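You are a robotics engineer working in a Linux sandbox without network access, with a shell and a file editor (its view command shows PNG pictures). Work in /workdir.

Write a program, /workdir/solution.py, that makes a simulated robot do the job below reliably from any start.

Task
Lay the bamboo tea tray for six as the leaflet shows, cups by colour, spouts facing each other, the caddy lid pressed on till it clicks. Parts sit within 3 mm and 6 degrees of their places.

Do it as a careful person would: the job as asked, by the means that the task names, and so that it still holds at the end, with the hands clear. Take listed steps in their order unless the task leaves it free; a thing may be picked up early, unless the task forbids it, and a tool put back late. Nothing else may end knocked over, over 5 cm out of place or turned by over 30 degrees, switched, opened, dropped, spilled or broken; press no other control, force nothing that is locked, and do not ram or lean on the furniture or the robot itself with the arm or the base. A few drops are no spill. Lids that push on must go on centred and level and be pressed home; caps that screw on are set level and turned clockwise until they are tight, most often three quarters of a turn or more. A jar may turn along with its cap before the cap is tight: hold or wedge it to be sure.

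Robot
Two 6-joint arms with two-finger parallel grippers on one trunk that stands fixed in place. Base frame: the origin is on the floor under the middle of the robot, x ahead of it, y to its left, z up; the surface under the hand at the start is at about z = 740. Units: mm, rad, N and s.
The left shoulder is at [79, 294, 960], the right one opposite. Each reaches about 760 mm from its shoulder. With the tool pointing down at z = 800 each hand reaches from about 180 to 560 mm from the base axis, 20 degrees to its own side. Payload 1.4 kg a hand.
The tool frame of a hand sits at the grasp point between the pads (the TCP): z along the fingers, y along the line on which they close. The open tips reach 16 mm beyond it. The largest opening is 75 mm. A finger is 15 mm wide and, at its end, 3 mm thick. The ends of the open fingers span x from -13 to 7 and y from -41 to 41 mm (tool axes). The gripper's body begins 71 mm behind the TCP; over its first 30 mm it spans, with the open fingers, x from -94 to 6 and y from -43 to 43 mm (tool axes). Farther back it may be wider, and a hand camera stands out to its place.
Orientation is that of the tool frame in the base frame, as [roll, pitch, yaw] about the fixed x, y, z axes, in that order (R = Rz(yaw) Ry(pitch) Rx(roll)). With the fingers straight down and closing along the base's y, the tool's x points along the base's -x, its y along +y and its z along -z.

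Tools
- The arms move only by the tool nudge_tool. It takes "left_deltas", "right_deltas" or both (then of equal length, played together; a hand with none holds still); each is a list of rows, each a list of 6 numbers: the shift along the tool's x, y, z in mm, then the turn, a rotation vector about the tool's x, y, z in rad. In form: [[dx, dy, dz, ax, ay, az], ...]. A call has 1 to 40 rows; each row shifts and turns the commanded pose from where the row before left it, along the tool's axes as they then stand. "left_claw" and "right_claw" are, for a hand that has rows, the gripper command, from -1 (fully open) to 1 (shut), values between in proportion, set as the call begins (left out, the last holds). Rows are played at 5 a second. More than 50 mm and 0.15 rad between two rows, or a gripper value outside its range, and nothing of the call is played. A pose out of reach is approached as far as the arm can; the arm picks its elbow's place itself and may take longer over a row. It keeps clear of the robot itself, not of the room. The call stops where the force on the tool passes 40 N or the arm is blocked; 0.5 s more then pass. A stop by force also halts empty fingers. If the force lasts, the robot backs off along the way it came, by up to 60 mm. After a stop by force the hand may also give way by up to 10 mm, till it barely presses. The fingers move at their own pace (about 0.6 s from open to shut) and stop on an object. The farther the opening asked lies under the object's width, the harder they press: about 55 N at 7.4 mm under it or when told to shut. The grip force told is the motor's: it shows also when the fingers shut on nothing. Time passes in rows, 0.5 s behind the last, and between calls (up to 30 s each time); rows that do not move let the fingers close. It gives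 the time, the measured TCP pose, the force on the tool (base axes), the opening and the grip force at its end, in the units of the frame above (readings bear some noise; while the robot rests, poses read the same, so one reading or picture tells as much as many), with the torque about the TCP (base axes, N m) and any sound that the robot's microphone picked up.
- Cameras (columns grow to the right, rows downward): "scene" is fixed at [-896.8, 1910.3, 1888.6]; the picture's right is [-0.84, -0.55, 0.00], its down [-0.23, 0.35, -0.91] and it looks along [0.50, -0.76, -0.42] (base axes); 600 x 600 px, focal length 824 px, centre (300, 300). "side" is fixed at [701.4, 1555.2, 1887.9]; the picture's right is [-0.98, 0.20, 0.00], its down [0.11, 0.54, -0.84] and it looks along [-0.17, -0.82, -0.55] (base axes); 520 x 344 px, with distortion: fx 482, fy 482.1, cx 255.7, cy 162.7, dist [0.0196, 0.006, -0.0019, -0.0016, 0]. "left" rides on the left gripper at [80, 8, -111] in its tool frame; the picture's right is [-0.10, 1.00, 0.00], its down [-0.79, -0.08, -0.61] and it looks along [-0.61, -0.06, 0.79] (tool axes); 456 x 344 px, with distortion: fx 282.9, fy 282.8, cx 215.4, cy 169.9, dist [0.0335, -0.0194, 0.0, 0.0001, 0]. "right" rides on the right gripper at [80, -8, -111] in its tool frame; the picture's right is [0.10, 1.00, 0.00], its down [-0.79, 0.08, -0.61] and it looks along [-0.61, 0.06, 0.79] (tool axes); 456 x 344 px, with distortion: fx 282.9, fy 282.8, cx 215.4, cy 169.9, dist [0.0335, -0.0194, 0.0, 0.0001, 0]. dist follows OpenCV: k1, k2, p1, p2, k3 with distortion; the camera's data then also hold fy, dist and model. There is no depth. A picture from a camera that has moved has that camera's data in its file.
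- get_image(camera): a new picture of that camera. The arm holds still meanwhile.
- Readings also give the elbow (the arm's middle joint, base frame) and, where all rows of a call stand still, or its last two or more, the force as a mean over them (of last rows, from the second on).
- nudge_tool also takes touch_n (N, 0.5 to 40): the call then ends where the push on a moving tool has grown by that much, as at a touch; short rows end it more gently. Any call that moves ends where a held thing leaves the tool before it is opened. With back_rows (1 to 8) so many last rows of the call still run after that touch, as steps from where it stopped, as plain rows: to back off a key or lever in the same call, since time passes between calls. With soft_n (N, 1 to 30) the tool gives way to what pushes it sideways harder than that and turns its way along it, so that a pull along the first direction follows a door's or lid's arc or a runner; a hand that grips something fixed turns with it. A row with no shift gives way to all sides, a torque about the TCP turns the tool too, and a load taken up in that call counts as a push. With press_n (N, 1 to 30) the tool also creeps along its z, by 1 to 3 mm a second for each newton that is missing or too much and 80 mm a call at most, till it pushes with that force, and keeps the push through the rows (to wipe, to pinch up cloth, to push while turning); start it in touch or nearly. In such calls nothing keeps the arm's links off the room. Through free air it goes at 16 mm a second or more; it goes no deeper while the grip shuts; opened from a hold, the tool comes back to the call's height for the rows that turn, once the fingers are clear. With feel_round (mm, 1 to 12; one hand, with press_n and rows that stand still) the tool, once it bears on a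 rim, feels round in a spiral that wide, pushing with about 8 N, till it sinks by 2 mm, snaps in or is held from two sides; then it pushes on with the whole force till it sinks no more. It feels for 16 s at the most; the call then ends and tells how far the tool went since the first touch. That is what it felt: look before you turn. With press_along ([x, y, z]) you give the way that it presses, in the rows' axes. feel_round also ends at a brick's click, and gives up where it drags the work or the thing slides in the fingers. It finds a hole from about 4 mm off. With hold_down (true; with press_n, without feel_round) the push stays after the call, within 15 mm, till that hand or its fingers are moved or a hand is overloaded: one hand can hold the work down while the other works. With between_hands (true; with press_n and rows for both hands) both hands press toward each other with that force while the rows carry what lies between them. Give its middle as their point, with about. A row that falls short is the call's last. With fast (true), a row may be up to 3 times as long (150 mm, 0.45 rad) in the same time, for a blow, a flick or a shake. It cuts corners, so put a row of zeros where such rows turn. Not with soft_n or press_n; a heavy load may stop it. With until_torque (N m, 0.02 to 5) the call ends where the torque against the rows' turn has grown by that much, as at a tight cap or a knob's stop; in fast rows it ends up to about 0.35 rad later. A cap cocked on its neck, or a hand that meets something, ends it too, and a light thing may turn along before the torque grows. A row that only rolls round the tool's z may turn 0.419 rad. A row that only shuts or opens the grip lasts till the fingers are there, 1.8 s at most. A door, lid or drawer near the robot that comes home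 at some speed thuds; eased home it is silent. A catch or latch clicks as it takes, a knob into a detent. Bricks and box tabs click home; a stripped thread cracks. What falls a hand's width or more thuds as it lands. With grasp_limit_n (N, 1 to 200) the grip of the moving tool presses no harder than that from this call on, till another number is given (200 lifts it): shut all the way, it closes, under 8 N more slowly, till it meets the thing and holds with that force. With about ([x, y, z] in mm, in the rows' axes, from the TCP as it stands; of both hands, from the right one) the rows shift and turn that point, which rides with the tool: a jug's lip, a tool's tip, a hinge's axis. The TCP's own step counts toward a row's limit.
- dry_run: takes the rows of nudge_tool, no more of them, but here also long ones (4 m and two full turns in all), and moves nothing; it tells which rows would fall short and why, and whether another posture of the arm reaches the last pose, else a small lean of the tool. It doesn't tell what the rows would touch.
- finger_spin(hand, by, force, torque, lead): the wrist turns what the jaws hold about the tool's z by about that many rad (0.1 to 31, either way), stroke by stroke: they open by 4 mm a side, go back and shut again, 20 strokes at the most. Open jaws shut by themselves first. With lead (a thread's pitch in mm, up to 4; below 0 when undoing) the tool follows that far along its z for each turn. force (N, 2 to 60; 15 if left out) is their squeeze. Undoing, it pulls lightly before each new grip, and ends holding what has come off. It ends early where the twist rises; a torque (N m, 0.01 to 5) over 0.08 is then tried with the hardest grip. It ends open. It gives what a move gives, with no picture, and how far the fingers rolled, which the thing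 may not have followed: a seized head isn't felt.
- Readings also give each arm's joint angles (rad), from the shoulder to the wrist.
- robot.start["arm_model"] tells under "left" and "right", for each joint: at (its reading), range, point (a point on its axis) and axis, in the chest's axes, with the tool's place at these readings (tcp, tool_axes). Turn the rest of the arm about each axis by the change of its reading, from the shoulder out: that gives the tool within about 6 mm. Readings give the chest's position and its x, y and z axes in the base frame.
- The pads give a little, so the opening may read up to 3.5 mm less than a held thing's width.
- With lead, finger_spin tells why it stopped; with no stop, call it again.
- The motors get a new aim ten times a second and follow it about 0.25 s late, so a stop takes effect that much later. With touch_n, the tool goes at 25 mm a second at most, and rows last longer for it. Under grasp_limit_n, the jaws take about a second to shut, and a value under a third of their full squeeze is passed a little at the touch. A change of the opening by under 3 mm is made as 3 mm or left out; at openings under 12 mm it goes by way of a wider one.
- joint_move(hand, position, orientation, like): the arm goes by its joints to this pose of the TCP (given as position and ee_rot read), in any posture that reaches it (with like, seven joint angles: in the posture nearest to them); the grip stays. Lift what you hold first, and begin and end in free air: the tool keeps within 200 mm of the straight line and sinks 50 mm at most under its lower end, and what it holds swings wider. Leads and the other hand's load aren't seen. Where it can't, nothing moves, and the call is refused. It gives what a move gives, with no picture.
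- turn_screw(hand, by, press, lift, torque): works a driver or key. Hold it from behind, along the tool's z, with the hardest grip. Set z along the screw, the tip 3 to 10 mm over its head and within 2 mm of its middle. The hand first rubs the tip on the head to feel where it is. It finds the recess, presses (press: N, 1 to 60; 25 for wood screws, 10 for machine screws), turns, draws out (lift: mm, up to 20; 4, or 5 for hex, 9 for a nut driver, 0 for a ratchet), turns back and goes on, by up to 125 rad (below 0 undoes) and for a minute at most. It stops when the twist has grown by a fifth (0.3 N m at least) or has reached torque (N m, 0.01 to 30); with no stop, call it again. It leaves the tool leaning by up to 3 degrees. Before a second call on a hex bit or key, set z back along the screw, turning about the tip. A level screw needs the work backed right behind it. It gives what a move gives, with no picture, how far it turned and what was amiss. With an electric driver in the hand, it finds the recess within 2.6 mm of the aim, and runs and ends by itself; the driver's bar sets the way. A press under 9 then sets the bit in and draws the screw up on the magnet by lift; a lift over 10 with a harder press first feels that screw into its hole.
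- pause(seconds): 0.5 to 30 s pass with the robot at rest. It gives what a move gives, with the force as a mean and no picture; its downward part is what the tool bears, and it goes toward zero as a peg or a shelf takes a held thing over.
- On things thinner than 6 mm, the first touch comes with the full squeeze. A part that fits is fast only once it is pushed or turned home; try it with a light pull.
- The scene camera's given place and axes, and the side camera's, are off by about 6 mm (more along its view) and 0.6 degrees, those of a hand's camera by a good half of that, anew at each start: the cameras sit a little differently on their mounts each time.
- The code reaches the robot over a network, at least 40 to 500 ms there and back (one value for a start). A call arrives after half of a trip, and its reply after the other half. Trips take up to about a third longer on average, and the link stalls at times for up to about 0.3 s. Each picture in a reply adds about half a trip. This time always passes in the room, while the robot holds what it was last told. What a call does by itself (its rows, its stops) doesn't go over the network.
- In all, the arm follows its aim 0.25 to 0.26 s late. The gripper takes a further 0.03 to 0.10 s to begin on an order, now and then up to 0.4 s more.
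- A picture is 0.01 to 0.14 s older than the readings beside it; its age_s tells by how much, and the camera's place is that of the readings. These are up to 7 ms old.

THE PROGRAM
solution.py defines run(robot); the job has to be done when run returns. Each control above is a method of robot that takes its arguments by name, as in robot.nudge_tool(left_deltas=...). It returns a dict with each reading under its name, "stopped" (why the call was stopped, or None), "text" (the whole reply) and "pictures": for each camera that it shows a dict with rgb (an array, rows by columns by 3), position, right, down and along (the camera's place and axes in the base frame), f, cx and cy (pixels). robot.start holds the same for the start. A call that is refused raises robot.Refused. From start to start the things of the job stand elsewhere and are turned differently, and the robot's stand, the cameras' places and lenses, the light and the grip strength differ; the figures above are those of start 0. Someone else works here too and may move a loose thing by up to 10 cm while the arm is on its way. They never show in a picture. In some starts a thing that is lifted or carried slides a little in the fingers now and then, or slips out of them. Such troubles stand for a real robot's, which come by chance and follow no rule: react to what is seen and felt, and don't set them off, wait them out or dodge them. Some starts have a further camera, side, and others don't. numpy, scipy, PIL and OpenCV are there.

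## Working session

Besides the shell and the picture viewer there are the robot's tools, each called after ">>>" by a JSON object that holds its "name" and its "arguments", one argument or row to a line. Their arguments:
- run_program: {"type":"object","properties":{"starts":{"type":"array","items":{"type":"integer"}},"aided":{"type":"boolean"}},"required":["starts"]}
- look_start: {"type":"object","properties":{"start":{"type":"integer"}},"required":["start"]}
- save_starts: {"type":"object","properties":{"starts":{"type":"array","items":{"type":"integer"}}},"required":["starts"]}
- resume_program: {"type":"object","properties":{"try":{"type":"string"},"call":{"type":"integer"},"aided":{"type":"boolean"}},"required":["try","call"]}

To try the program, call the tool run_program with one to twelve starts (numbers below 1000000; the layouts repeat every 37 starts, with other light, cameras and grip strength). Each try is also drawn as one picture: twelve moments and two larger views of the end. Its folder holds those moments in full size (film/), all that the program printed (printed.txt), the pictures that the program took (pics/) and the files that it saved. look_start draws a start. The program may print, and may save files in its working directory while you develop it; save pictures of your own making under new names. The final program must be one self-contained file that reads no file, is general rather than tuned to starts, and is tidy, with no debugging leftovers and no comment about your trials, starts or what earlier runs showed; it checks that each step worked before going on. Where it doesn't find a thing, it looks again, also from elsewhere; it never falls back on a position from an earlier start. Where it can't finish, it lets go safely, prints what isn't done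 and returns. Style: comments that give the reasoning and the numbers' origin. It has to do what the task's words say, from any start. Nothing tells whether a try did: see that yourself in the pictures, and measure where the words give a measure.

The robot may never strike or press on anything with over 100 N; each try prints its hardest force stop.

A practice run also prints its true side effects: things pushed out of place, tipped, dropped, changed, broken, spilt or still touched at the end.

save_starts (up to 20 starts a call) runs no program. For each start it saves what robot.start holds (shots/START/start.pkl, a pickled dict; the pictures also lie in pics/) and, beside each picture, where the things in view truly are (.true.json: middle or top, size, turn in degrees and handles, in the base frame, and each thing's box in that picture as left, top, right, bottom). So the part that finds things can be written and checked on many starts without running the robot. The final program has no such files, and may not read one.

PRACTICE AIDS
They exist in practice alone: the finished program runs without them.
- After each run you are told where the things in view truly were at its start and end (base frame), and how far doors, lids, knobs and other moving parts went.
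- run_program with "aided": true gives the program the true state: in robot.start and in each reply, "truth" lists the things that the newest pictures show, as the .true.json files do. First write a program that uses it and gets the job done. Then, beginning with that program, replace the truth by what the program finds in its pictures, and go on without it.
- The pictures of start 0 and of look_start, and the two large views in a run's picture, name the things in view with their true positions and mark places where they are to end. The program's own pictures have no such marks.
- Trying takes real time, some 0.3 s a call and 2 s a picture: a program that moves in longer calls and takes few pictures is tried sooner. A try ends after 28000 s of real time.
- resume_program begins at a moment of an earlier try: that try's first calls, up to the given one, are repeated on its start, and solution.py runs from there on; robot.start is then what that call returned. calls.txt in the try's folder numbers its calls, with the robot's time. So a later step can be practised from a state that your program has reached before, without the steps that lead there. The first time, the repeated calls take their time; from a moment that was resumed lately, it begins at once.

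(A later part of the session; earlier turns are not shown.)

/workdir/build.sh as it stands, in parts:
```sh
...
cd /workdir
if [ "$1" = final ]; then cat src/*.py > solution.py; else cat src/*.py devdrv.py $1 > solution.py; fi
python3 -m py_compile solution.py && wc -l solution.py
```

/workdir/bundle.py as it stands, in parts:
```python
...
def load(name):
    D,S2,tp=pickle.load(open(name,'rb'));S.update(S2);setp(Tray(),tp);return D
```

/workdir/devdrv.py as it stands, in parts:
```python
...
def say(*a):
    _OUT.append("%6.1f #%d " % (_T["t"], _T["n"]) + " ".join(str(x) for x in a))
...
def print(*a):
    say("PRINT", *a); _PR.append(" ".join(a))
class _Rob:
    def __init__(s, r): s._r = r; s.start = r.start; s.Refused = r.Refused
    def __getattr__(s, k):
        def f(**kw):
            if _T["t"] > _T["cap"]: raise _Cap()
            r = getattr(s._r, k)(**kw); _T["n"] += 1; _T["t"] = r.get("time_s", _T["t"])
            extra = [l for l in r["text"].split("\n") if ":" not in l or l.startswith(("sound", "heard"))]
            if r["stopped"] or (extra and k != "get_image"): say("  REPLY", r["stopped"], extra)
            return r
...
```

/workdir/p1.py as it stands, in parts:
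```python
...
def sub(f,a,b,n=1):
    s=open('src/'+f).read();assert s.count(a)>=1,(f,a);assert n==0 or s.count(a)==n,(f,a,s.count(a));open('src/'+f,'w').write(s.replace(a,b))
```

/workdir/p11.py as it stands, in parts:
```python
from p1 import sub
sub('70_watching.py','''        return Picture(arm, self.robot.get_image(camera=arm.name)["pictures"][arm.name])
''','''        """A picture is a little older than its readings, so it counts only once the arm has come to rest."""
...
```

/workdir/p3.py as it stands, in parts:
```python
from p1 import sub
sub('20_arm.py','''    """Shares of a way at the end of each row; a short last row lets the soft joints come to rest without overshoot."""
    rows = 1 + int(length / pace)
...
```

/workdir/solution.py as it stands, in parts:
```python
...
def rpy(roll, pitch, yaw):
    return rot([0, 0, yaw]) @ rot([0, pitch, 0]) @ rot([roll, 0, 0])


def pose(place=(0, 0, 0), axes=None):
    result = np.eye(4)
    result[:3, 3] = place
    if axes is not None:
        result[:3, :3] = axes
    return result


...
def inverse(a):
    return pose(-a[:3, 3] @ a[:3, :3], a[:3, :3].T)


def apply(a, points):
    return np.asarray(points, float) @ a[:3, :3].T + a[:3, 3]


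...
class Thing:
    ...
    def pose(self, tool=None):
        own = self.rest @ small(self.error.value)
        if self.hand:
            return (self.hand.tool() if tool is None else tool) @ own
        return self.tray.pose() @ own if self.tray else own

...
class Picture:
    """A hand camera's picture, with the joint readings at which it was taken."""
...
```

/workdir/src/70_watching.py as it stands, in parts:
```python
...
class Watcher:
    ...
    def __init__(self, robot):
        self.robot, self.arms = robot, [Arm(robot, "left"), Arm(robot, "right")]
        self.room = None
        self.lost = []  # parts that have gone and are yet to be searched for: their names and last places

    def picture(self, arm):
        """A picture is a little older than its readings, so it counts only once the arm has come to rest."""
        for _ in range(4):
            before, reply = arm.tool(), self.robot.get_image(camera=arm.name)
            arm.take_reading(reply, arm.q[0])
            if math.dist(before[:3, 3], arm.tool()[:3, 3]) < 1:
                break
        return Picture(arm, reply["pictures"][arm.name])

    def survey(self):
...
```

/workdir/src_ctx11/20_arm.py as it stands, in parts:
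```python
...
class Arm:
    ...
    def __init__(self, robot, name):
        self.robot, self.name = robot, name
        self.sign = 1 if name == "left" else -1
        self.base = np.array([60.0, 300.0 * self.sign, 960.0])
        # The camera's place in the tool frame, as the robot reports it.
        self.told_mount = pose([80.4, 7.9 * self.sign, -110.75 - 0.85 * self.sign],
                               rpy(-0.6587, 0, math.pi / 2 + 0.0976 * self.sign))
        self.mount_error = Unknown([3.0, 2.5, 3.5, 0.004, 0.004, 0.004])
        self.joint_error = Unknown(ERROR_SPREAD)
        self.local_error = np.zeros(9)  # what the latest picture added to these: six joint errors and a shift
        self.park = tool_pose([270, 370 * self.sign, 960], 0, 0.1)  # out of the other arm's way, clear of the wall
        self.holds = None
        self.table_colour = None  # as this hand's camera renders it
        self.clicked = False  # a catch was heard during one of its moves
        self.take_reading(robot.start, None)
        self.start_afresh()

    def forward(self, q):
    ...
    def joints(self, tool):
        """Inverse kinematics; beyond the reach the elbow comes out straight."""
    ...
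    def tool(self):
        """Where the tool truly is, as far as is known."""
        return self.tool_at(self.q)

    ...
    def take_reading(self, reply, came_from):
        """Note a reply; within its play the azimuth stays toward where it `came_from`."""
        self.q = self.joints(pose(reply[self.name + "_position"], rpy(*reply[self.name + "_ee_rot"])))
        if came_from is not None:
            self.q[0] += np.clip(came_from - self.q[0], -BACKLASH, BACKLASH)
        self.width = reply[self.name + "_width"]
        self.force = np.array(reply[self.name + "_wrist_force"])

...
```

```bash
cd /workdir && cat > p12.py <<'E'
from p1 import sub
sub('70_watching.py','''        """A picture is a little older than its readings, so it counts only once the arm has come to rest."""
        for _ in range(4):
            before, reply = arm.tool(), self.robot.get_image(camera=arm.name)
            arm.take_reading(reply, arm.q[0])
            if math.dist(before[:3, 3], arm.tool()[:3, 3]) < 1:
                break
        return Picture(arm, reply["pictures"][arm.name])
''','''        """A stretched arm may still creep on after a move; the picture is then taken again."""
        for attempt in range(4):
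            if attempt:
                arm.take_reading(self.robot.pause(seconds=0.5), arm.q[0])
            data = self.robot.get_image(camera=arm.name)["pictures"][arm.name]
            if math.dist(data["position"], apply(arm.reading, arm.told_eye)) < 1.3:
                break
        return Picture(arm, data)
''')
sub('20_arm.py','''        self.q = self.joints(pose(reply[self.name + "_position"], rpy(*reply[self.name + "_ee_rot"])))
''','''        self.reading = pose(reply[self.name + "_position"], rpy(*reply[self.name + "_ee_rot"]))
        self.q = self.joints(self.reading)
''')
sub('20_arm.py','''        self.take_reading(robot.start, None)
''','''        self.take_reading(robot.start, None)
        self.told_eye = apply(inverse(self.reading), robot.start["pictures"][name]["position"])
''')
s=open('devdrv.py').read()
s=s.replace('''def __init__(s, r): s._r = r; s.start = r.start; s.Refused = r.Refused
''','''def __init__(s, r):
        s._r = r; s.start = dict(r.start); s.Refused = r.Refused
        if "left" not in s.start.get("pictures", {}) or "right" not in s.start["pictures"]:
            s.start["pictures"] = {h: dict(position=apply(pose(s.start[h + "_position"], rpy(*s.start[h + "_ee_rot"])), [80.5, y, z])) for h, y, z in (("left", 7.8, -111.6), ("right", -7.9, -110))}
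''').replace('''            if r["stopped"] or (extra''','''            if k == "pause": say("  PAUSE")
            if r["stopped"] or (extra''')
open('devdrv.py','w').write(s)
E
python3 p12.py && ./build.sh && cat > smoke.py <<'E'
import pickle,numpy as np,runpy,os
os.chdir('/tmp')
class R:
    class Refused(Exception):pass
    start=pickle.load(open('/workdir/shots/0/start.pkl','rb'));n=0
    def nudge_tool(s,**k): return dict(s.start,stopped=None)
    def pause(s,**k): print('pause');return dict(s.start,stopped=None)
    def get_image(s,camera):
        s.n+=1
        if s.n>6: raise ValueError('enough')
        return dict(stopped=None,text='',pictures={camera:s.start['pictures'][camera]})
runpy.run_path('/workdir/solution.py')['run'](R());print('ok')
E
python3 smoke.py 2>&1 | tail -5
```

```text
2606 solution.py
              ^^^^^^^^^^^^^^^^^^^^^^^^^^
ValueError: enough

t=0 troubles -1 []
ok
```

>>> {"name": "run_program", "arguments": {
  "starts": [18,19,20,21,22,23,4,8]
}}

```text
start 18: the program ran to its end; ended at 1340 s after 770 calls; force stops 0; side effects: none; picture: runs/030_start18/film.png
truly, at the start (base frame, mm): bamboo tea tray middle [454.0, 4.0, 759.0], turned -87.0 degrees; cup stand middle [307.0, 207.0, 748.0], turned -90.0 degrees; green tea cup middle [404.0, -294.0, 758.0], turned -82.0 degrees; cup stand middle [291.0, -213.0, 748.0], turned -179.0 degrees; white tea cup middle [388.0, 285.0, 758.0], turned -115.0 degrees; cup stand middle [395.0, 207.0, 748.0], turned -93.0 degrees; blue tea cup middle [520.0, -358.0, 758.0], turned 108.0 degrees; cup stand middle [395.0, -213.0, 748.0], turned -84.0 degrees; blue tea cup middle [467.0, 240.0, 758.0], turned -89.0 degrees; cup stand middle [542.0, 212.0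, 748.0], turned 100.0 degrees; green tea cup middle [307.0, -296.0, 758.0], turned -26.0 degrees; cup stand middle [503.0, -219.0, 748.0], turned -84.0 degrees; white tea cup middle [297.0, 279.0, 758.0], turned -90.0 degrees; clay teapot middle [490.0, 413.0, 771.0], turned 3.0 degrees; tea infuser middle [372.0, 419.0, 762.0], turned -62.0 degrees; teapot lid middle [629.0, 209.0, 755.0], turned -82.0 degrees
truly, at the end (base frame, mm): bamboo tea tray middle [454.0, 4.0, 759.0], turned -87.0 degrees; cup stand middle [352.0, 91.0, 764.0], turned -65.0 degrees; green tea cup middle [436.0, 96.0, 786.0], turned -42.0 degrees; cup stand middle [357.0, -1.0, 764.0], turned 162.0 degrees; white tea cup middle [361.0, -94.0, 786.0], turned -157.0 degrees; cup stand middle [439.0, 3.0, 764.0], turned -98.0 degrees; blue tea cup middle [444.0, -90.0, 786.0], turned 87.0 degrees; cup stand middle [361.0, -94.0, 764.0], turned -98.0 degrees; blue tea cup middle [352.0, 90.0, 786.0], turned -125.0 degrees; cup stand middle [435.0, 96.0, 764.0], turned 115.0 degrees; green tea cup middle [357.0, -1.0, 786.0], turned 16.0 degrees; cup stand middle [444.0, -89.0, 764.0], turned -96.0 degrees; white tea cup middle [439.0, 2.0, 786.0], turned -118.0 degrees; clay teapot middle [531.0, 94.0, 787.0], turned -92.0 degrees; tea infuser middle [531.0, 92.0, 798.0], turned -150.0 degrees; teapot lid middle [530.0, 92.0, 829.0], turned -94.0 degrees
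t=1340 troubles 3 ['The tray is laid.']

start 19: the program ran to its end; ended at 1270 s after 746 calls; force stops 0; side effects: none; picture: runs/030_start19/film.png
truly, at the start (base frame, mm): bamboo tea tray middle [425.0, -5.0, 759.0], turned -90.0 degrees; cup stand middle [298.0, 203.0, 748.0], turned 40.0 degrees; green tea cup middle [391.0, -399.0, 758.0], turned 56.0 degrees; cup stand middle [404.0, -314.0, 748.0], turned 104.0 degrees; white tea cup middle [401.0, 279.0, 758.0], turned -74.0 degrees; cup stand middle [542.0, 401.0, 748.0], turned -41.0 degrees; blue tea cup middle [488.0, -321.0, 758.0], turned -112.0 degrees; cup stand middle [406.0, -215.0, 748.0], turned -169.0 degrees; blue tea cup middle [527.0, 292.0, 758.0], turned -85.0 degrees; cup stand middle [642.0, 323.0, 748.0], turned 171.0 degrees; green tea cup middle [302.0, -289.0, 758.0], turned 165.0 degrees; cup stand middle [302.0, -205.0, 748.0], turned 60.0 degrees; white tea cup middle [317.0, 295.0, 758.0], turned 70.0 degrees; clay teapot middle [393.0, 383.0, 771.0], turned 0.0 degrees; tea infuser middle [294.0, 391.0, 762.0], turned -93.0 degrees; teapot lid middle [567.0, 203.0, 755.0], turned 88.0 degrees
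truly, at the end (base frame, mm): bamboo tea tray middle [425.0, -5.0, 759.0], turned -90.0 degrees; cup stand middle [411.0, 87.0, 764.0], turned 71.0 degrees; green tea cup middle [411.0, 86.0, 786.0], turned 93.0 degrees; cup stand middle [328.0, -5.0, 764.0], turned 113.0 degrees; white tea cup middle [410.0, -6.0, 786.0], turned -104.0 degrees; cup stand middle [410.0, -6.0, 764.0], turned -85.0 degrees; blue tea cup middle [410.0, -97.0, 786.0], turned -130.0 degrees; cup stand middle [327.0, 87.0, 764.0], turned -139.0 degrees; blue tea cup middle [326.0, 86.0, 786.0], turned -122.0 degrees; cup stand middle [410.0, -97.0, 764.0], turned 130.0 degrees; green tea cup middle [328.0, -5.0, 786.0], turned -163.0 degrees; cup stand middle [328.0, -98.0, 764.0], turned 29.0 degrees; white tea cup middle [329.0, -98.0, 786.0], turned 28.0 degrees; clay teapot middle [507.0, 81.0, 787.0], turned -90.0 degrees; tea infuser middle [508.0, 77.0, 798.0], turned -176.0 degrees; teapot lid middle [508.0, 77.0, 829.0], turned 94.0 degrees
t=1270 troubles 2 ['The tray is laid.']

start 20: the program ran to its end; ended at 1148 s after 664 calls; force stops 0; side effects: none; picture: runs/030_start20/film.png
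truly, at the start (base frame, mm): bamboo tea tray middle [443.0, -6.0, 759.0], turned -94.0 degrees; cup stand middle [299.0, 200.0, 748.0], turned -7.0 degrees; green tea cup middle [412.0, -294.0, 758.0], turned -81.0 degrees; cup stand middle [307.0, -217.0, 748.0], turned -90.0 degrees; white tea cup middle [354.0, 277.0, 758.0], turned -84.0 degrees; cup stand middle [528.0, 409.0, 748.0], turned 70.0 degrees; blue tea cup middle [487.0, -297.0, 758.0], turned -91.0 degrees; cup stand middle [401.0, -215.0, 748.0], turned -80.0 degrees; blue tea cup middle [534.0, 299.0, 758.0], turned -74.0 degrees; cup stand middle [451.0, 226.0, 748.0], turned 176.0 degrees; green tea cup middle [321.0, -284.0, 758.0], turned -180.0 degrees; cup stand middle [486.0, -210.0, 748.0], turned -94.0 degrees; white tea cup middle [282.0, 322.0, 758.0], turned 13.0 degrees; clay teapot middle [395.0, 380.0, 771.0], turned 179.0 degrees; tea infuser middle [272.0, 405.0, 762.0], turned 95.0 degrees; teapot lid middle [556.0, 213.0, 755.0], turned -111.0 degrees
truly, at the end (base frame, mm): bamboo tea tray middle [443.0, -6.0, 759.0], turned -94.0 degrees; cup stand middle [428.0, -6.0, 764.0], turned 5.0 degrees; green tea cup middle [435.0, 88.0, 786.0], turned -39.0 degrees; cup stand middle [340.0, -92.0, 764.0], turned -132.0 degrees; white tea cup middle [340.0, -92.0, 786.0], turned -126.0 degrees; cup stand middle [353.0, 92.0, 764.0], turned 89.0 degrees; blue tea cup middle [422.0, -98.0, 786.0], turned -118.0 degrees; cup stand middle [347.0, 1.0, 764.0], turned -100.0 degrees; blue tea cup middle [353.0, 91.0, 786.0], turned -94.0 degrees; cup stand middle [435.0, 87.0, 764.0], turned 170.0 degrees; green tea cup middle [347.0, 0.0, 786.0], turned -138.0 degrees; cup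 stand middle [422.0, -97.0, 764.0], turned -127.0 degrees; white tea cup middle [429.0, -7.0, 786.0], turned -7.0 degrees; clay teapot middle [531.0, 74.0, 787.0], turned -94.0 degrees; tea infuser middle [530.0, 71.0, 798.0], turned -22.0 degrees; teapot lid middle [531.0, 71.0, 829.0], turned -132.0 degrees
t=1148 troubles 1 ['The tray is laid.']

start 21: the program ran to its end; ended at 1419 s after 777 calls; force stops 0; side effects: none; picture: runs/030_start21/film.png
truly, at the start (base frame, mm): bamboo tea tray middle [417.0, -10.0, 759.0], turned 171.0 degrees; cup stand middle [301.0, 206.0, 748.0], turned -81.0 degrees; green tea cup middle [426.0, -335.0, 758.0], turned -88.0 degrees; cup stand middle [317.0, -229.0, 748.0], turned -79.0 degrees; white tea cup middle [342.0, 290.0, 758.0], turned 63.0 degrees; cup stand middle [553.0, 218.0, 748.0], turned 177.0 degrees; blue tea cup middle [467.0, -243.0, 758.0], turned -11.0 degrees; cup stand middle [395.0, -217.0, 748.0], turned -90.0 degrees; blue tea cup middle [412.0, 213.0, 758.0], turned 1.0 degrees; cup stand middle [433.0, 298.0, 748.0], turned -128.0 degrees; green tea cup middle [348.0, -309.0, 758.0], turned -78.0 degrees; cup stand middle [626.0, -349.0, 748.0], turned -92.0 degrees; white tea cup middle [266.0, 301.0, 758.0], turned -177.0 degrees; clay teapot middle [455.0, 391.0, 771.0], turned 3.0 degrees; tea infuser middle [353.0, 417.0, 762.0], turned -83.0 degrees; teapot lid middle [681.0, 281.0, 755.0], turned 172.0 degrees
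truly, at the end (base frame, mm): bamboo tea tray middle [417.0, -10.0, 759.0], turned 171.0 degrees; cup stand middle [339.0, 99.0, 764.0], turned -111.0 degrees; green tea cup middle [512.0, -8.0, 786.0], turned -35.0 degrees; cup stand middle [329.0, 18.0, 764.0], turned -26.0 degrees; white tea cup middle [419.0, 3.0, 786.0], turned 26.0 degrees; cup stand middle [522.0, 72.0, 764.0], turned 130.0 degrees; blue tea cup middle [329.0, 17.0, 786.0], turned 42.0 degrees; cup stand middle [419.0, 4.0, 764.0], turned -37.0 degrees; blue tea cup middle [523.0, 72.0, 786.0], turned -8.0 degrees; cup stand middle [431.0, 87.0, 764.0], turned 148.0 degrees; green tea cup middle [432.0, 87.0, 786.0], turned -26.0 degrees; cup stand middle [511.0, -9.0, 764.0], turned -106.0 degrees; white tea cup middle [339.0, 98.0, 786.0], turned 154.0 degrees; clay teapot middle [491.0, -105.0, 787.0], turned 172.0 degrees; tea infuser middle [488.0, -105.0, 798.0], turned -174.0 degrees; teapot lid middle [488.0, -105.0, 829.0], turned 103.0 degrees
t=1418 troubles 0 ['The tray is laid.']

start 22: the program ran to its end; ended at 1704 s after 863 calls; force stops 0; side effects: none; picture: runs/030_start22/film.png
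truly, at the start (base frame, mm): bamboo tea tray middle [368.0, -1.0, 759.0], turned -90.0 degrees; cup stand middle [189.0, 207.0, 748.0], turned -67.0 degrees; green tea cup middle [346.0, -309.0, 758.0], turned 70.0 degrees; cup stand middle [260.0, -207.0, 748.0], turned -76.0 degrees; white tea cup middle [334.0, 289.0, 758.0], turned 152.0 degrees; cup stand middle [301.0, 205.0, 748.0], turned -81.0 degrees; blue tea cup middle [434.0, -279.0, 758.0], turned -84.0 degrees; cup stand middle [351.0, -196.0, 748.0], turned -90.0 degrees; blue tea cup middle [495.0, 212.0, 758.0], turned -49.0 degrees; cup stand middle [483.0, 345.0, 748.0], turned 169.0 degrees; green tea cup middle [227.0, -305.0, 758.0], turned -119.0 degrees; cup stand middle [547.0, -387.0, 748.0], turned -170.0 degrees; white tea cup middle [239.0, 327.0, 758.0], turned -89.0 degrees; clay teapot middle [370.0, 383.0, 771.0], turned -170.0 degrees; tea infuser middle [208.0, 412.0, 762.0], turned 168.0 degrees; teapot lid middle [596.0, 150.0, 755.0], turned -115.0 degrees
truly, at the end (base frame, mm): bamboo tea tray middle [368.0, -1.0, 759.0], turned -90.0 degrees; cup stand middle [270.0, -2.0, 764.0], turned -128.0 degrees; green tea cup middle [354.0, 90.0, 786.0], turned 130.0 degrees; cup stand middle [270.0, -94.0, 764.0], turned -113.0 degrees; white tea cup middle [270.0, -95.0, 786.0], turned 71.0 degrees; cup stand middle [269.0, 91.0, 764.0], turned -44.0 degrees; blue tea cup middle [270.0, 90.0, 786.0], turned -32.0 degrees; cup stand middle [352.0, -2.0, 764.0], turned -106.0 degrees; blue tea cup middle [353.0, -94.0, 786.0], turned -72.0 degrees; cup stand middle [353.0, -94.0, 764.0], turned 124.0 degrees; green tea cup middle [271.0, -2.0, 786.0], turned -150.0 degrees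; cup stand middle [353.0, 91.0, 764.0], turned -109.0 degrees; white tea cup middle [352.0, -3.0, 786.0], turned -97.0 degrees; clay teapot middle [450.0, 85.0, 787.0], turned -90.0 degrees; tea infuser middle [451.0, 82.0, 798.0], turned 79.0 degrees; teapot lid middle [450.0, 82.0, 829.0], turned -124.0 degrees
t=1704 troubles 15 ['The tray is laid.']

start 23: the program ran to its end; ended at 1240 s after 638 calls; force stops 0; side effects: none; picture: runs/030_start23/film.png
truly, at the start (base frame, mm): bamboo tea tray middle [440.0, -1.0, 759.0], turned -91.0 degrees; cup stand middle [298.0, 389.0, 748.0], turned -66.0 degrees; green tea cup middle [407.0, -301.0, 758.0], turned -99.0 degrees; cup stand middle [299.0, -211.0, 748.0], turned -152.0 degrees; white tea cup middle [300.0, 215.0, 758.0], turned -88.0 degrees; cup stand middle [399.0, 202.0, 748.0], turned -86.0 degrees; blue tea cup middle [490.0, -269.0, 758.0], turned 88.0 degrees; cup stand middle [387.0, -212.0, 748.0], turned -96.0 degrees; blue tea cup middle [414.0, 292.0, 758.0], turned -69.0 degrees; cup stand middle [489.0, 198.0, 748.0], turned -92.0 degrees; green tea cup middle [288.0, -327.0, 758.0], turned -98.0 degrees; cup stand middle [630.0, -317.0, 748.0], turned 24.0 degrees; white tea cup middle [303.0, 299.0, 758.0], turned -101.0 degrees; clay teapot middle [582.0, 392.0, 771.0], turned 90.0 degrees; tea infuser middle [432.0, 412.0, 762.0], turned 124.0 degrees; teapot lid middle [687.0, 276.0, 755.0], turned -45.0 degrees
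truly, at the end (base frame, mm): bamboo tea tray middle [440.0, -1.0, 759.0], turned -91.0 degrees; cup stand middle [428.0, 91.0, 764.0], turned -128.0 degrees; green tea cup middle [428.0, 92.0, 786.0], turned -57.0 degrees; cup stand middle [341.0, -92.0, 764.0], turned -164.0 degrees; white tea cup middle [426.0, -2.0, 786.0], turned -81.0 degrees; cup stand middle [344.0, 92.0, 764.0], turned -49.0 degrees; blue tea cup middle [424.0, -93.0, 786.0], turned 57.0 degrees; cup stand middle [343.0, 0.0, 764.0], turned -68.0 degrees; blue tea cup middle [345.0, 92.0, 786.0], turned -108.0 degrees; cup stand middle [426.0, -2.0, 764.0], turned -69.0 degrees; green tea cup middle [344.0, 0.0, 786.0], turned -55.0 degrees; cup stand middle [423.0, -93.0, 764.0], turned 15.0 degrees; white tea cup middle [342.0, -92.0, 786.0], turned -148.0 degrees; clay teapot middle [524.0, 82.0, 787.0], turned -92.0 degrees; tea infuser middle [524.0, 79.0, 798.0], turned 39.0 degrees; teapot lid middle [525.0, 79.0, 829.0], turned -62.0 degrees
t=1240 troubles 0 ['The tray is laid.']

start 4: the program ran to its end; ended at 2044 s after 974 calls; force stops 0; side effects: none; picture: runs/030_start4/film.png
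truly, at the start (base frame, mm): bamboo tea tray middle [460.0, 6.0, 759.0], turned -94.0 degrees; cup stand middle [284.0, 236.0, 748.0], turned -166.0 degrees; green tea cup middle [415.0, -394.0, 758.0], turned -7.0 degrees; cup stand middle [291.0, -240.0, 748.0], turned -168.0 degrees; white tea cup middle [378.0, 316.0, 758.0], turned -81.0 degrees; cup stand middle [428.0, 225.0, 748.0], turned -79.0 degrees; blue tea cup middle [455.0, -313.0, 758.0], turned -86.0 degrees; cup stand middle [392.0, -224.0, 748.0], turned -92.0 degrees; blue tea cup middle [499.0, 396.0, 758.0], turned 74.0 degrees; cup stand middle [697.0, 321.0, 748.0], turned 49.0 degrees; green tea cup middle [325.0, -321.0, 758.0], turned -93.0 degrees; cup stand middle [473.0, -231.0, 748.0], turned -97.0 degrees; white tea cup middle [287.0, 310.0, 758.0], turned -91.0 degrees; clay teapot middle [366.0, 409.0, 771.0], turned -10.0 degrees; tea infuser middle [455.0, 303.0, 762.0], turned -81.0 degrees; teapot lid middle [552.0, 240.0, 755.0], turned -89.0 degrees
truly, at the end (base frame, mm): bamboo tea tray middle [460.0, 6.0, 759.0], turned -94.0 degrees; cup stand middle [368.0, 103.0, 764.0], turned -139.0 degrees; green tea cup middle [453.0, 100.0, 786.0], turned 44.0 degrees; cup stand middle [356.0, -80.0, 764.0], turned 165.0 degrees; white tea cup middle [446.0, 5.0, 786.0], turned -130.0 degrees; cup stand middle [452.0, 99.0, 764.0], turned -84.0 degrees; blue tea cup middle [440.0, -86.0, 786.0], turned -111.0 degrees; cup stand middle [364.0, 13.0, 764.0], turned -74.0 degrees; blue tea cup middle [369.0, 102.0, 786.0], turned 33.0 degrees; cup stand middle [440.0, -86.0, 764.0], turned -12.0 degrees; green tea cup middle [364.0, 13.0, 786.0], turned -59.0 degrees;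 cup stand middle [446.0, 6.0, 764.0], turned -86.0 degrees; white tea cup middle [356.0, -80.0, 786.0], turned 175.0 degrees; clay teapot middle [548.0, 86.0, 787.0], turned -95.0 degrees; tea infuser middle [547.0, 83.0, 798.0], turned -128.0 degrees; teapot lid middle [548.0, 83.0, 829.0], turned -116.0 degrees
t=2044 troubles 4 ['The tray is laid.']

start 8: the program ran to its end; ended at 1423 s after 735 calls; force stops 0; side effects: none; picture: runs/030_start8/film.png
truly, at the start (base frame, mm): bamboo tea tray middle [372.0, -94.0, 759.0], turned -89.0 degrees; cup stand middle [306.0, 113.0, 748.0], turned -179.0 degrees; green tea cup middle [352.0, -503.0, 758.0], turned 68.0 degrees; cup stand middle [238.0, -313.0, 748.0], turned -92.0 degrees; white tea cup middle [288.0, 187.0, 758.0], turned -90.0 degrees; cup stand middle [605.0, 271.0, 748.0], turned -132.0 degrees; blue tea cup middle [410.0, -418.0, 758.0], turned 97.0 degrees; cup stand middle [341.0, -323.0, 748.0], turned 94.0 degrees; blue tea cup middle [431.0, 204.0, 758.0], turned -92.0 degrees; cup stand middle [386.0, 122.0, 748.0], turned -75.0 degrees; green tea cup middle [265.0, -411.0, 758.0], turned -92.0 degrees; cup stand middle [452.0, -310.0, 748.0], turned 99.0 degrees; white tea cup middle [214.0, 176.0, 758.0], turned 78.0 degrees; clay teapot middle [327.0, 319.0, 771.0], turned 3.0 degrees; tea infuser middle [209.0, 315.0, 762.0], turned -63.0 degrees; teapot lid middle [513.0, 147.0, 755.0], turned -86.0 degrees
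truly, at the end (base frame, mm): bamboo tea tray middle [372.0, -94.0, 759.0], turned -89.0 degrees; cup stand middle [358.0, -95.0, 764.0], turned -169.0 degrees; green tea cup middle [276.0, -96.0, 786.0], turned 84.0 degrees; cup stand middle [275.0, -96.0, 764.0], turned -130.0 degrees; white tea cup middle [358.0, -96.0, 786.0], turned -89.0 degrees; cup stand middle [355.0, -2.0, 764.0], turned -154.0 degrees; blue tea cup middle [359.0, -186.0, 786.0], turned 89.0 degrees; cup stand middle [275.0, -188.0, 764.0], turned 134.0 degrees; blue tea cup middle [274.0, -4.0, 786.0], turned -121.0 degrees; cup stand middle [273.0, -4.0, 764.0], turned -74.0 degrees; green tea cup middle [356.0, -3.0, 786.0], turned -9.0 degrees; cup stand middle [358.0, -186.0, 764.0], turned 92.0 degrees; white tea cup middle [275.0, -187.0, 786.0], turned 108.0 degrees; clay teapot middle [453.0, -7.0, 787.0], turned -90.0 degrees; tea infuser middle [453.0, -9.0, 798.0], turned 20.0 degrees; teapot lid middle [453.0, -10.0, 829.0], turned -77.0 degrees
t=1423 troubles 3 ['The tray is laid.']
```

```bash
cd /workdir; ls; ls tries 2>/dev/null | tail -20; cat sm.sh sm2.sh seg.sh; wc -l src/*
```

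```text
__pycache__
a18.py
base.py
build.sh
bundle.py
c0.pkl
c1.py
c2.py
c3.py
c4.py
c5.py
c6.py
cal.pkl
d1.pkl
d2.pkl
d3.pkl
d4.pkl
d5.pkl
d6.pkl
d7.pkl
devdrv.py
dv.py
e1.py
e2.py
e3.py
e4.py
e5.py
e6.py
e7.py
e8.py
e9.py
ev.py
ex16.py
ex18.py
ex27.py
ex28.py
f1.py
f10.py
f2.py
f3.py
f4.py
f5.py
f6.py
f7.py
f8.py
f9.py
found.pkl
found0.pkl
found1.pkl
g1.py
g10.py
g2.py
g3.py
g4.py
g5.py
g6.py
g7.py
g8.py
g9.py
h10.py
h11.py
h12.py
h13.py
h14.py
h15.py
h2.py
h2_0.pkl
h2_1.pkl
h3.py
h4.py
h5.py
h6.py
h7.py
h8.py
h9.py
hs.py
kin.py
lf.py
lib.py
mksnap.py
mont.py
o0.txt
o1.txt
old_35.py
ortho.py
p1.py
p10.py
p11.py
p12.py
p2.py
p3.py
p4.py
p5.py
p6.py
p7.py
p8.py
p9.py
pics
rep.py
runs
seg.sh
shapes.pkl
shapes0.py
shots
sm.sh
sm2.sh
smoke.py
snap.py
solution.py
src
src_ctx10
src_ctx11
src_ctx3
src_ctx4
src_ctx5
src_ctx6
src_ctx8
src_ctx9
start0
t1.py
t2.py
t3.py
t4.py
t5.py
tr.py
u1.py
u10.py
u11.py
u12.py
u13.py
u14.py
u2.py
u3.py
u4.py
u5.py
u6.py
u7.py
u8.py
u9.py
v
w1.py
w10.py
w11.py
w12.py
w13.py
w14.py
w15.py
w16.py
w17.py
w2.py
w3.py
w4.py
w5.py
w6.py
w7.py
w8.py
w9.py
x0.pkl
x1.py
x2.py
x3.py
x4.py
x5.py
x6.py
x7.py
x8.py
x9.py
y1.py
y2.py
y3.py
y4.py
z1.py
z2.py
z3.py
z4.py
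z5.py
z6.py
z7.py
#!/bin/bash
# sm.sh run: the main lines of a try's log
grep -E "PLAN|SITS|PRINT|EXAMINED|PRESS|SEARCH|TRAY|SURVEY|REPLY" runs/$1/dev.txt | sed -E 's/ +/ /g; s/\[ /[/g; s/PRINT Trying again, as/!/' | cut -c1-${2:-150}
#!/bin/bash
./sm.sh $1 125 | grep -vE "REPLY|SURVEY|SEARCH|slipped out" | sed -E 's/^ ?[0-9.]+ //; s/nominal.*hops/hops/; s/([0-9])\.[0-9]?([] ])/\1\2/g; s/DROP PRINT/DROP/; s/EXAMINED/EX/' | awk '{if($2=="EX" && $1==p && q) next; p=$1; q=($2=="EX"); print}'
#!/bin/bash
# seg.sh run from to: log lines between two call numbers
awk -v a=$2 -v b=$3 '{n=substr($2,2)+0} $2 ~ /^#/ && n>=a && n<=b' runs/$1/dev.txt | sed -E 's/^ *[0-9.]+ //; s/ +/ /g; s/\[ /[/g; s/over seat\(rad,tan,z\)/seat/' | cut -c1-${4:-150}
   118 src/10_geometry.py
   272 src/20_arm.py
   230 src/30_shapes.py
    66 src/35_parts.py
   246 src/40_seeing.py
   114 src/50_calibrating.py
   297 src/55_finding.py
   143 src/60_room.py
   250 src/65_planning.py
   306 src/70_watching.py
   265 src/80_handling.py
   190 src/90_job.py
  2497 total
```

```bash
cd /workdir; ls runs | tail -10; ./sm2.sh 030_start22 | head -120
```

```text
029_start4
029_start8
030_start18
030_start19
030_start20
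030_start21
030_start22
030_start23
030_start4
030_start8
#47 PLAN teapot [367 382 739] left cost 1 tilt 0.10 
#74 SITS teapot True [0 -0 0] hops 3 dips 1
#74 PLAN infuser [207 412 739] left cost 1 tilt 0.00 
#104 SITS infuser True [0 0 0] hops 1 dips 1
#104 PLAN teapot lid [595 149 740] left cost 0 tilt 0.40 
#134 SITS teapot lid True [0 0 0] hops 3 dips 1
#134 PLAN pitcher [381 -388 739] right cost 1 tilt 0.00 
#181 SITS pitcher True [-0 -0 0] hops 2 dips 1
#181 PLAN strainer [242 -413 739] right cost 1 tilt 0.00 
#239 SITS strainer True [0 0 -1 ] hops 2 dips 1
#239 PLAN caddy [480 -205 740] right cost 0 tilt 0.10 
#266 SITS caddy True [-0 0 0] hops 3 dips 1
#266 PLAN caddy lid [544 -294 740 ] right cost 0 tilt 0.10 
#289 SITS caddy lid True [0 -0 0] hops 1 dips 1
#303 PRESS True
#303 PLAN brush [594 279 745] left cost 1 tilt 0.40 
#416 ! the brush does not go into its seat.
#416 PLAN brush [411 -122 824] held left cost 1 tilt -0.30 via [311 -47 762 ] lean 0.00 
#426 PLAN brush [309 -47 762 ] right cost 0 tilt 0.20 
#458 SITS brush True [-0 -0 0] hops 2 dips 1
#458 PLAN stand [547 -386 740] right cost 0 tilt 0.20 
#484 SITS stand True [-0 0 0] hops 4 dips 1
#484 PLAN stand [351 -195 740] right cost 0 tilt 0.20 
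#506 SITS stand True [0 0 0] hops 1 dips 1
#506 PLAN stand [482 344 740] left cost 0 tilt 0.20 
#544 SITS stand True [0 -0 0] hops 4 dips 1
#544 PLAN stand [189 207 740] left cost 2 tilt -0.30 
#555 ! the stand has shifted in the fingers.
#555 PLAN stand [278 88 883] held left cost 6 tilt -0.30 
#558 ! the stand has shifted in the fingers.
#558 PLAN stand [263 92 836] held left cost 7 tilt -0.30 
#561 ! the stand has shifted in the fingers.
#561 PLAN stand [273 90 875] held left cost 6 tilt -0.30 
#564 ! the stand has shifted in the fingers.
#564 PLAN stand [273 91 915] held left cost 6 tilt -0.30 
#567 ! the stand has shifted in the fingers.
#567 PLAN stand [271 92 945] held left cost 7 tilt -0.30 
#570 ! the stand has shifted in the fingers.
#570 PLAN stand [272 91 945] held left cost 7 tilt -0.30 
#573 ! the stand has shifted in the fingers.
#573 PLAN stand [268 91 944 ] held left cost 7 tilt -0.30 
#576 ! the stand has shifted in the fingers.
#576 PLAN stand [270 91 945] held left cost 7 tilt -0.30 
#579 ! the stand has shifted in the fingers.
#579 PLAN stand [270 92 944] held left cost 7 tilt -0.30 
#582 ! the stand has shifted in the fingers.
#582 PLAN stand [270 92 944] held left cost 7 tilt -0.30 
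#585 ! the stand has shifted in the fingers.
#585 PLAN stand [271 90 945] held left cost 7 tilt -0.30 
#588 ! the stand has shifted in the fingers.
#588 PLAN stand [270 90 946] held left cost 7 tilt -0.30 
#591 ! the stand has shifted in the fingers.
#591 PLAN stand [270 91 944] held left cost 7 tilt -0.30 
#594 ! the stand has shifted in the fingers.
#594 PLAN stand [271 91 945 ] held left cost 2 tilt -0.30 via [360 360 740] lean -0.47 
#609 EX stand True [361 361 745] -> [353 361 740 ] lean 0
#609 PLAN stand [353 361 740 ] left cost 0 tilt 0.10 
#636 SITS stand True [0 -0 0] hops 3 dips 1
#636 PLAN stand [260 -207 740] right cost 0 tilt 0.10 
#663 SITS stand False [0 -0 0] hops 2 dips 1
#669 EX stand True [269 -93 756] -> [269 -93 756] lean 0
#669 PLAN green cup [345 -308 739] right cost 0 tilt 0.20 
#691 SITS green cup True [-0 -0 -0] hops 1 dips 1
#691 PLAN white cup [238 327 740] left cost 0 tilt 0.00 
#716 SITS white cup True [-0 -0 0] hops 2 dips 1
#716 PLAN blue cup [495 211 739] left cost 0 tilt 0.20 
#739 SITS blue cup True [0 0 0] hops 1 dips 1
#739 PLAN green cup [226 -305 739] right cost 0 tilt -0.15 
#765 SITS green cup True [0 0 0] hops 2 dips 1
#765 PLAN white cup [334 289 740] left cost 0 tilt 0.10 
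#791 SITS white cup True [0 -0 0] hops 3 dips 1
#800 PLAN stand [301 204 740] left cost 0 tilt 0.10 
#825 SITS stand True [-0 -0 -0] hops 2 dips 1
#825 PLAN blue cup [434 -279 739] right cost 0 tilt 0.10 
#851 SITS blue cup True [-0 -0 0] hops 1 dips 1
#863 PRINT The tray is laid.
```

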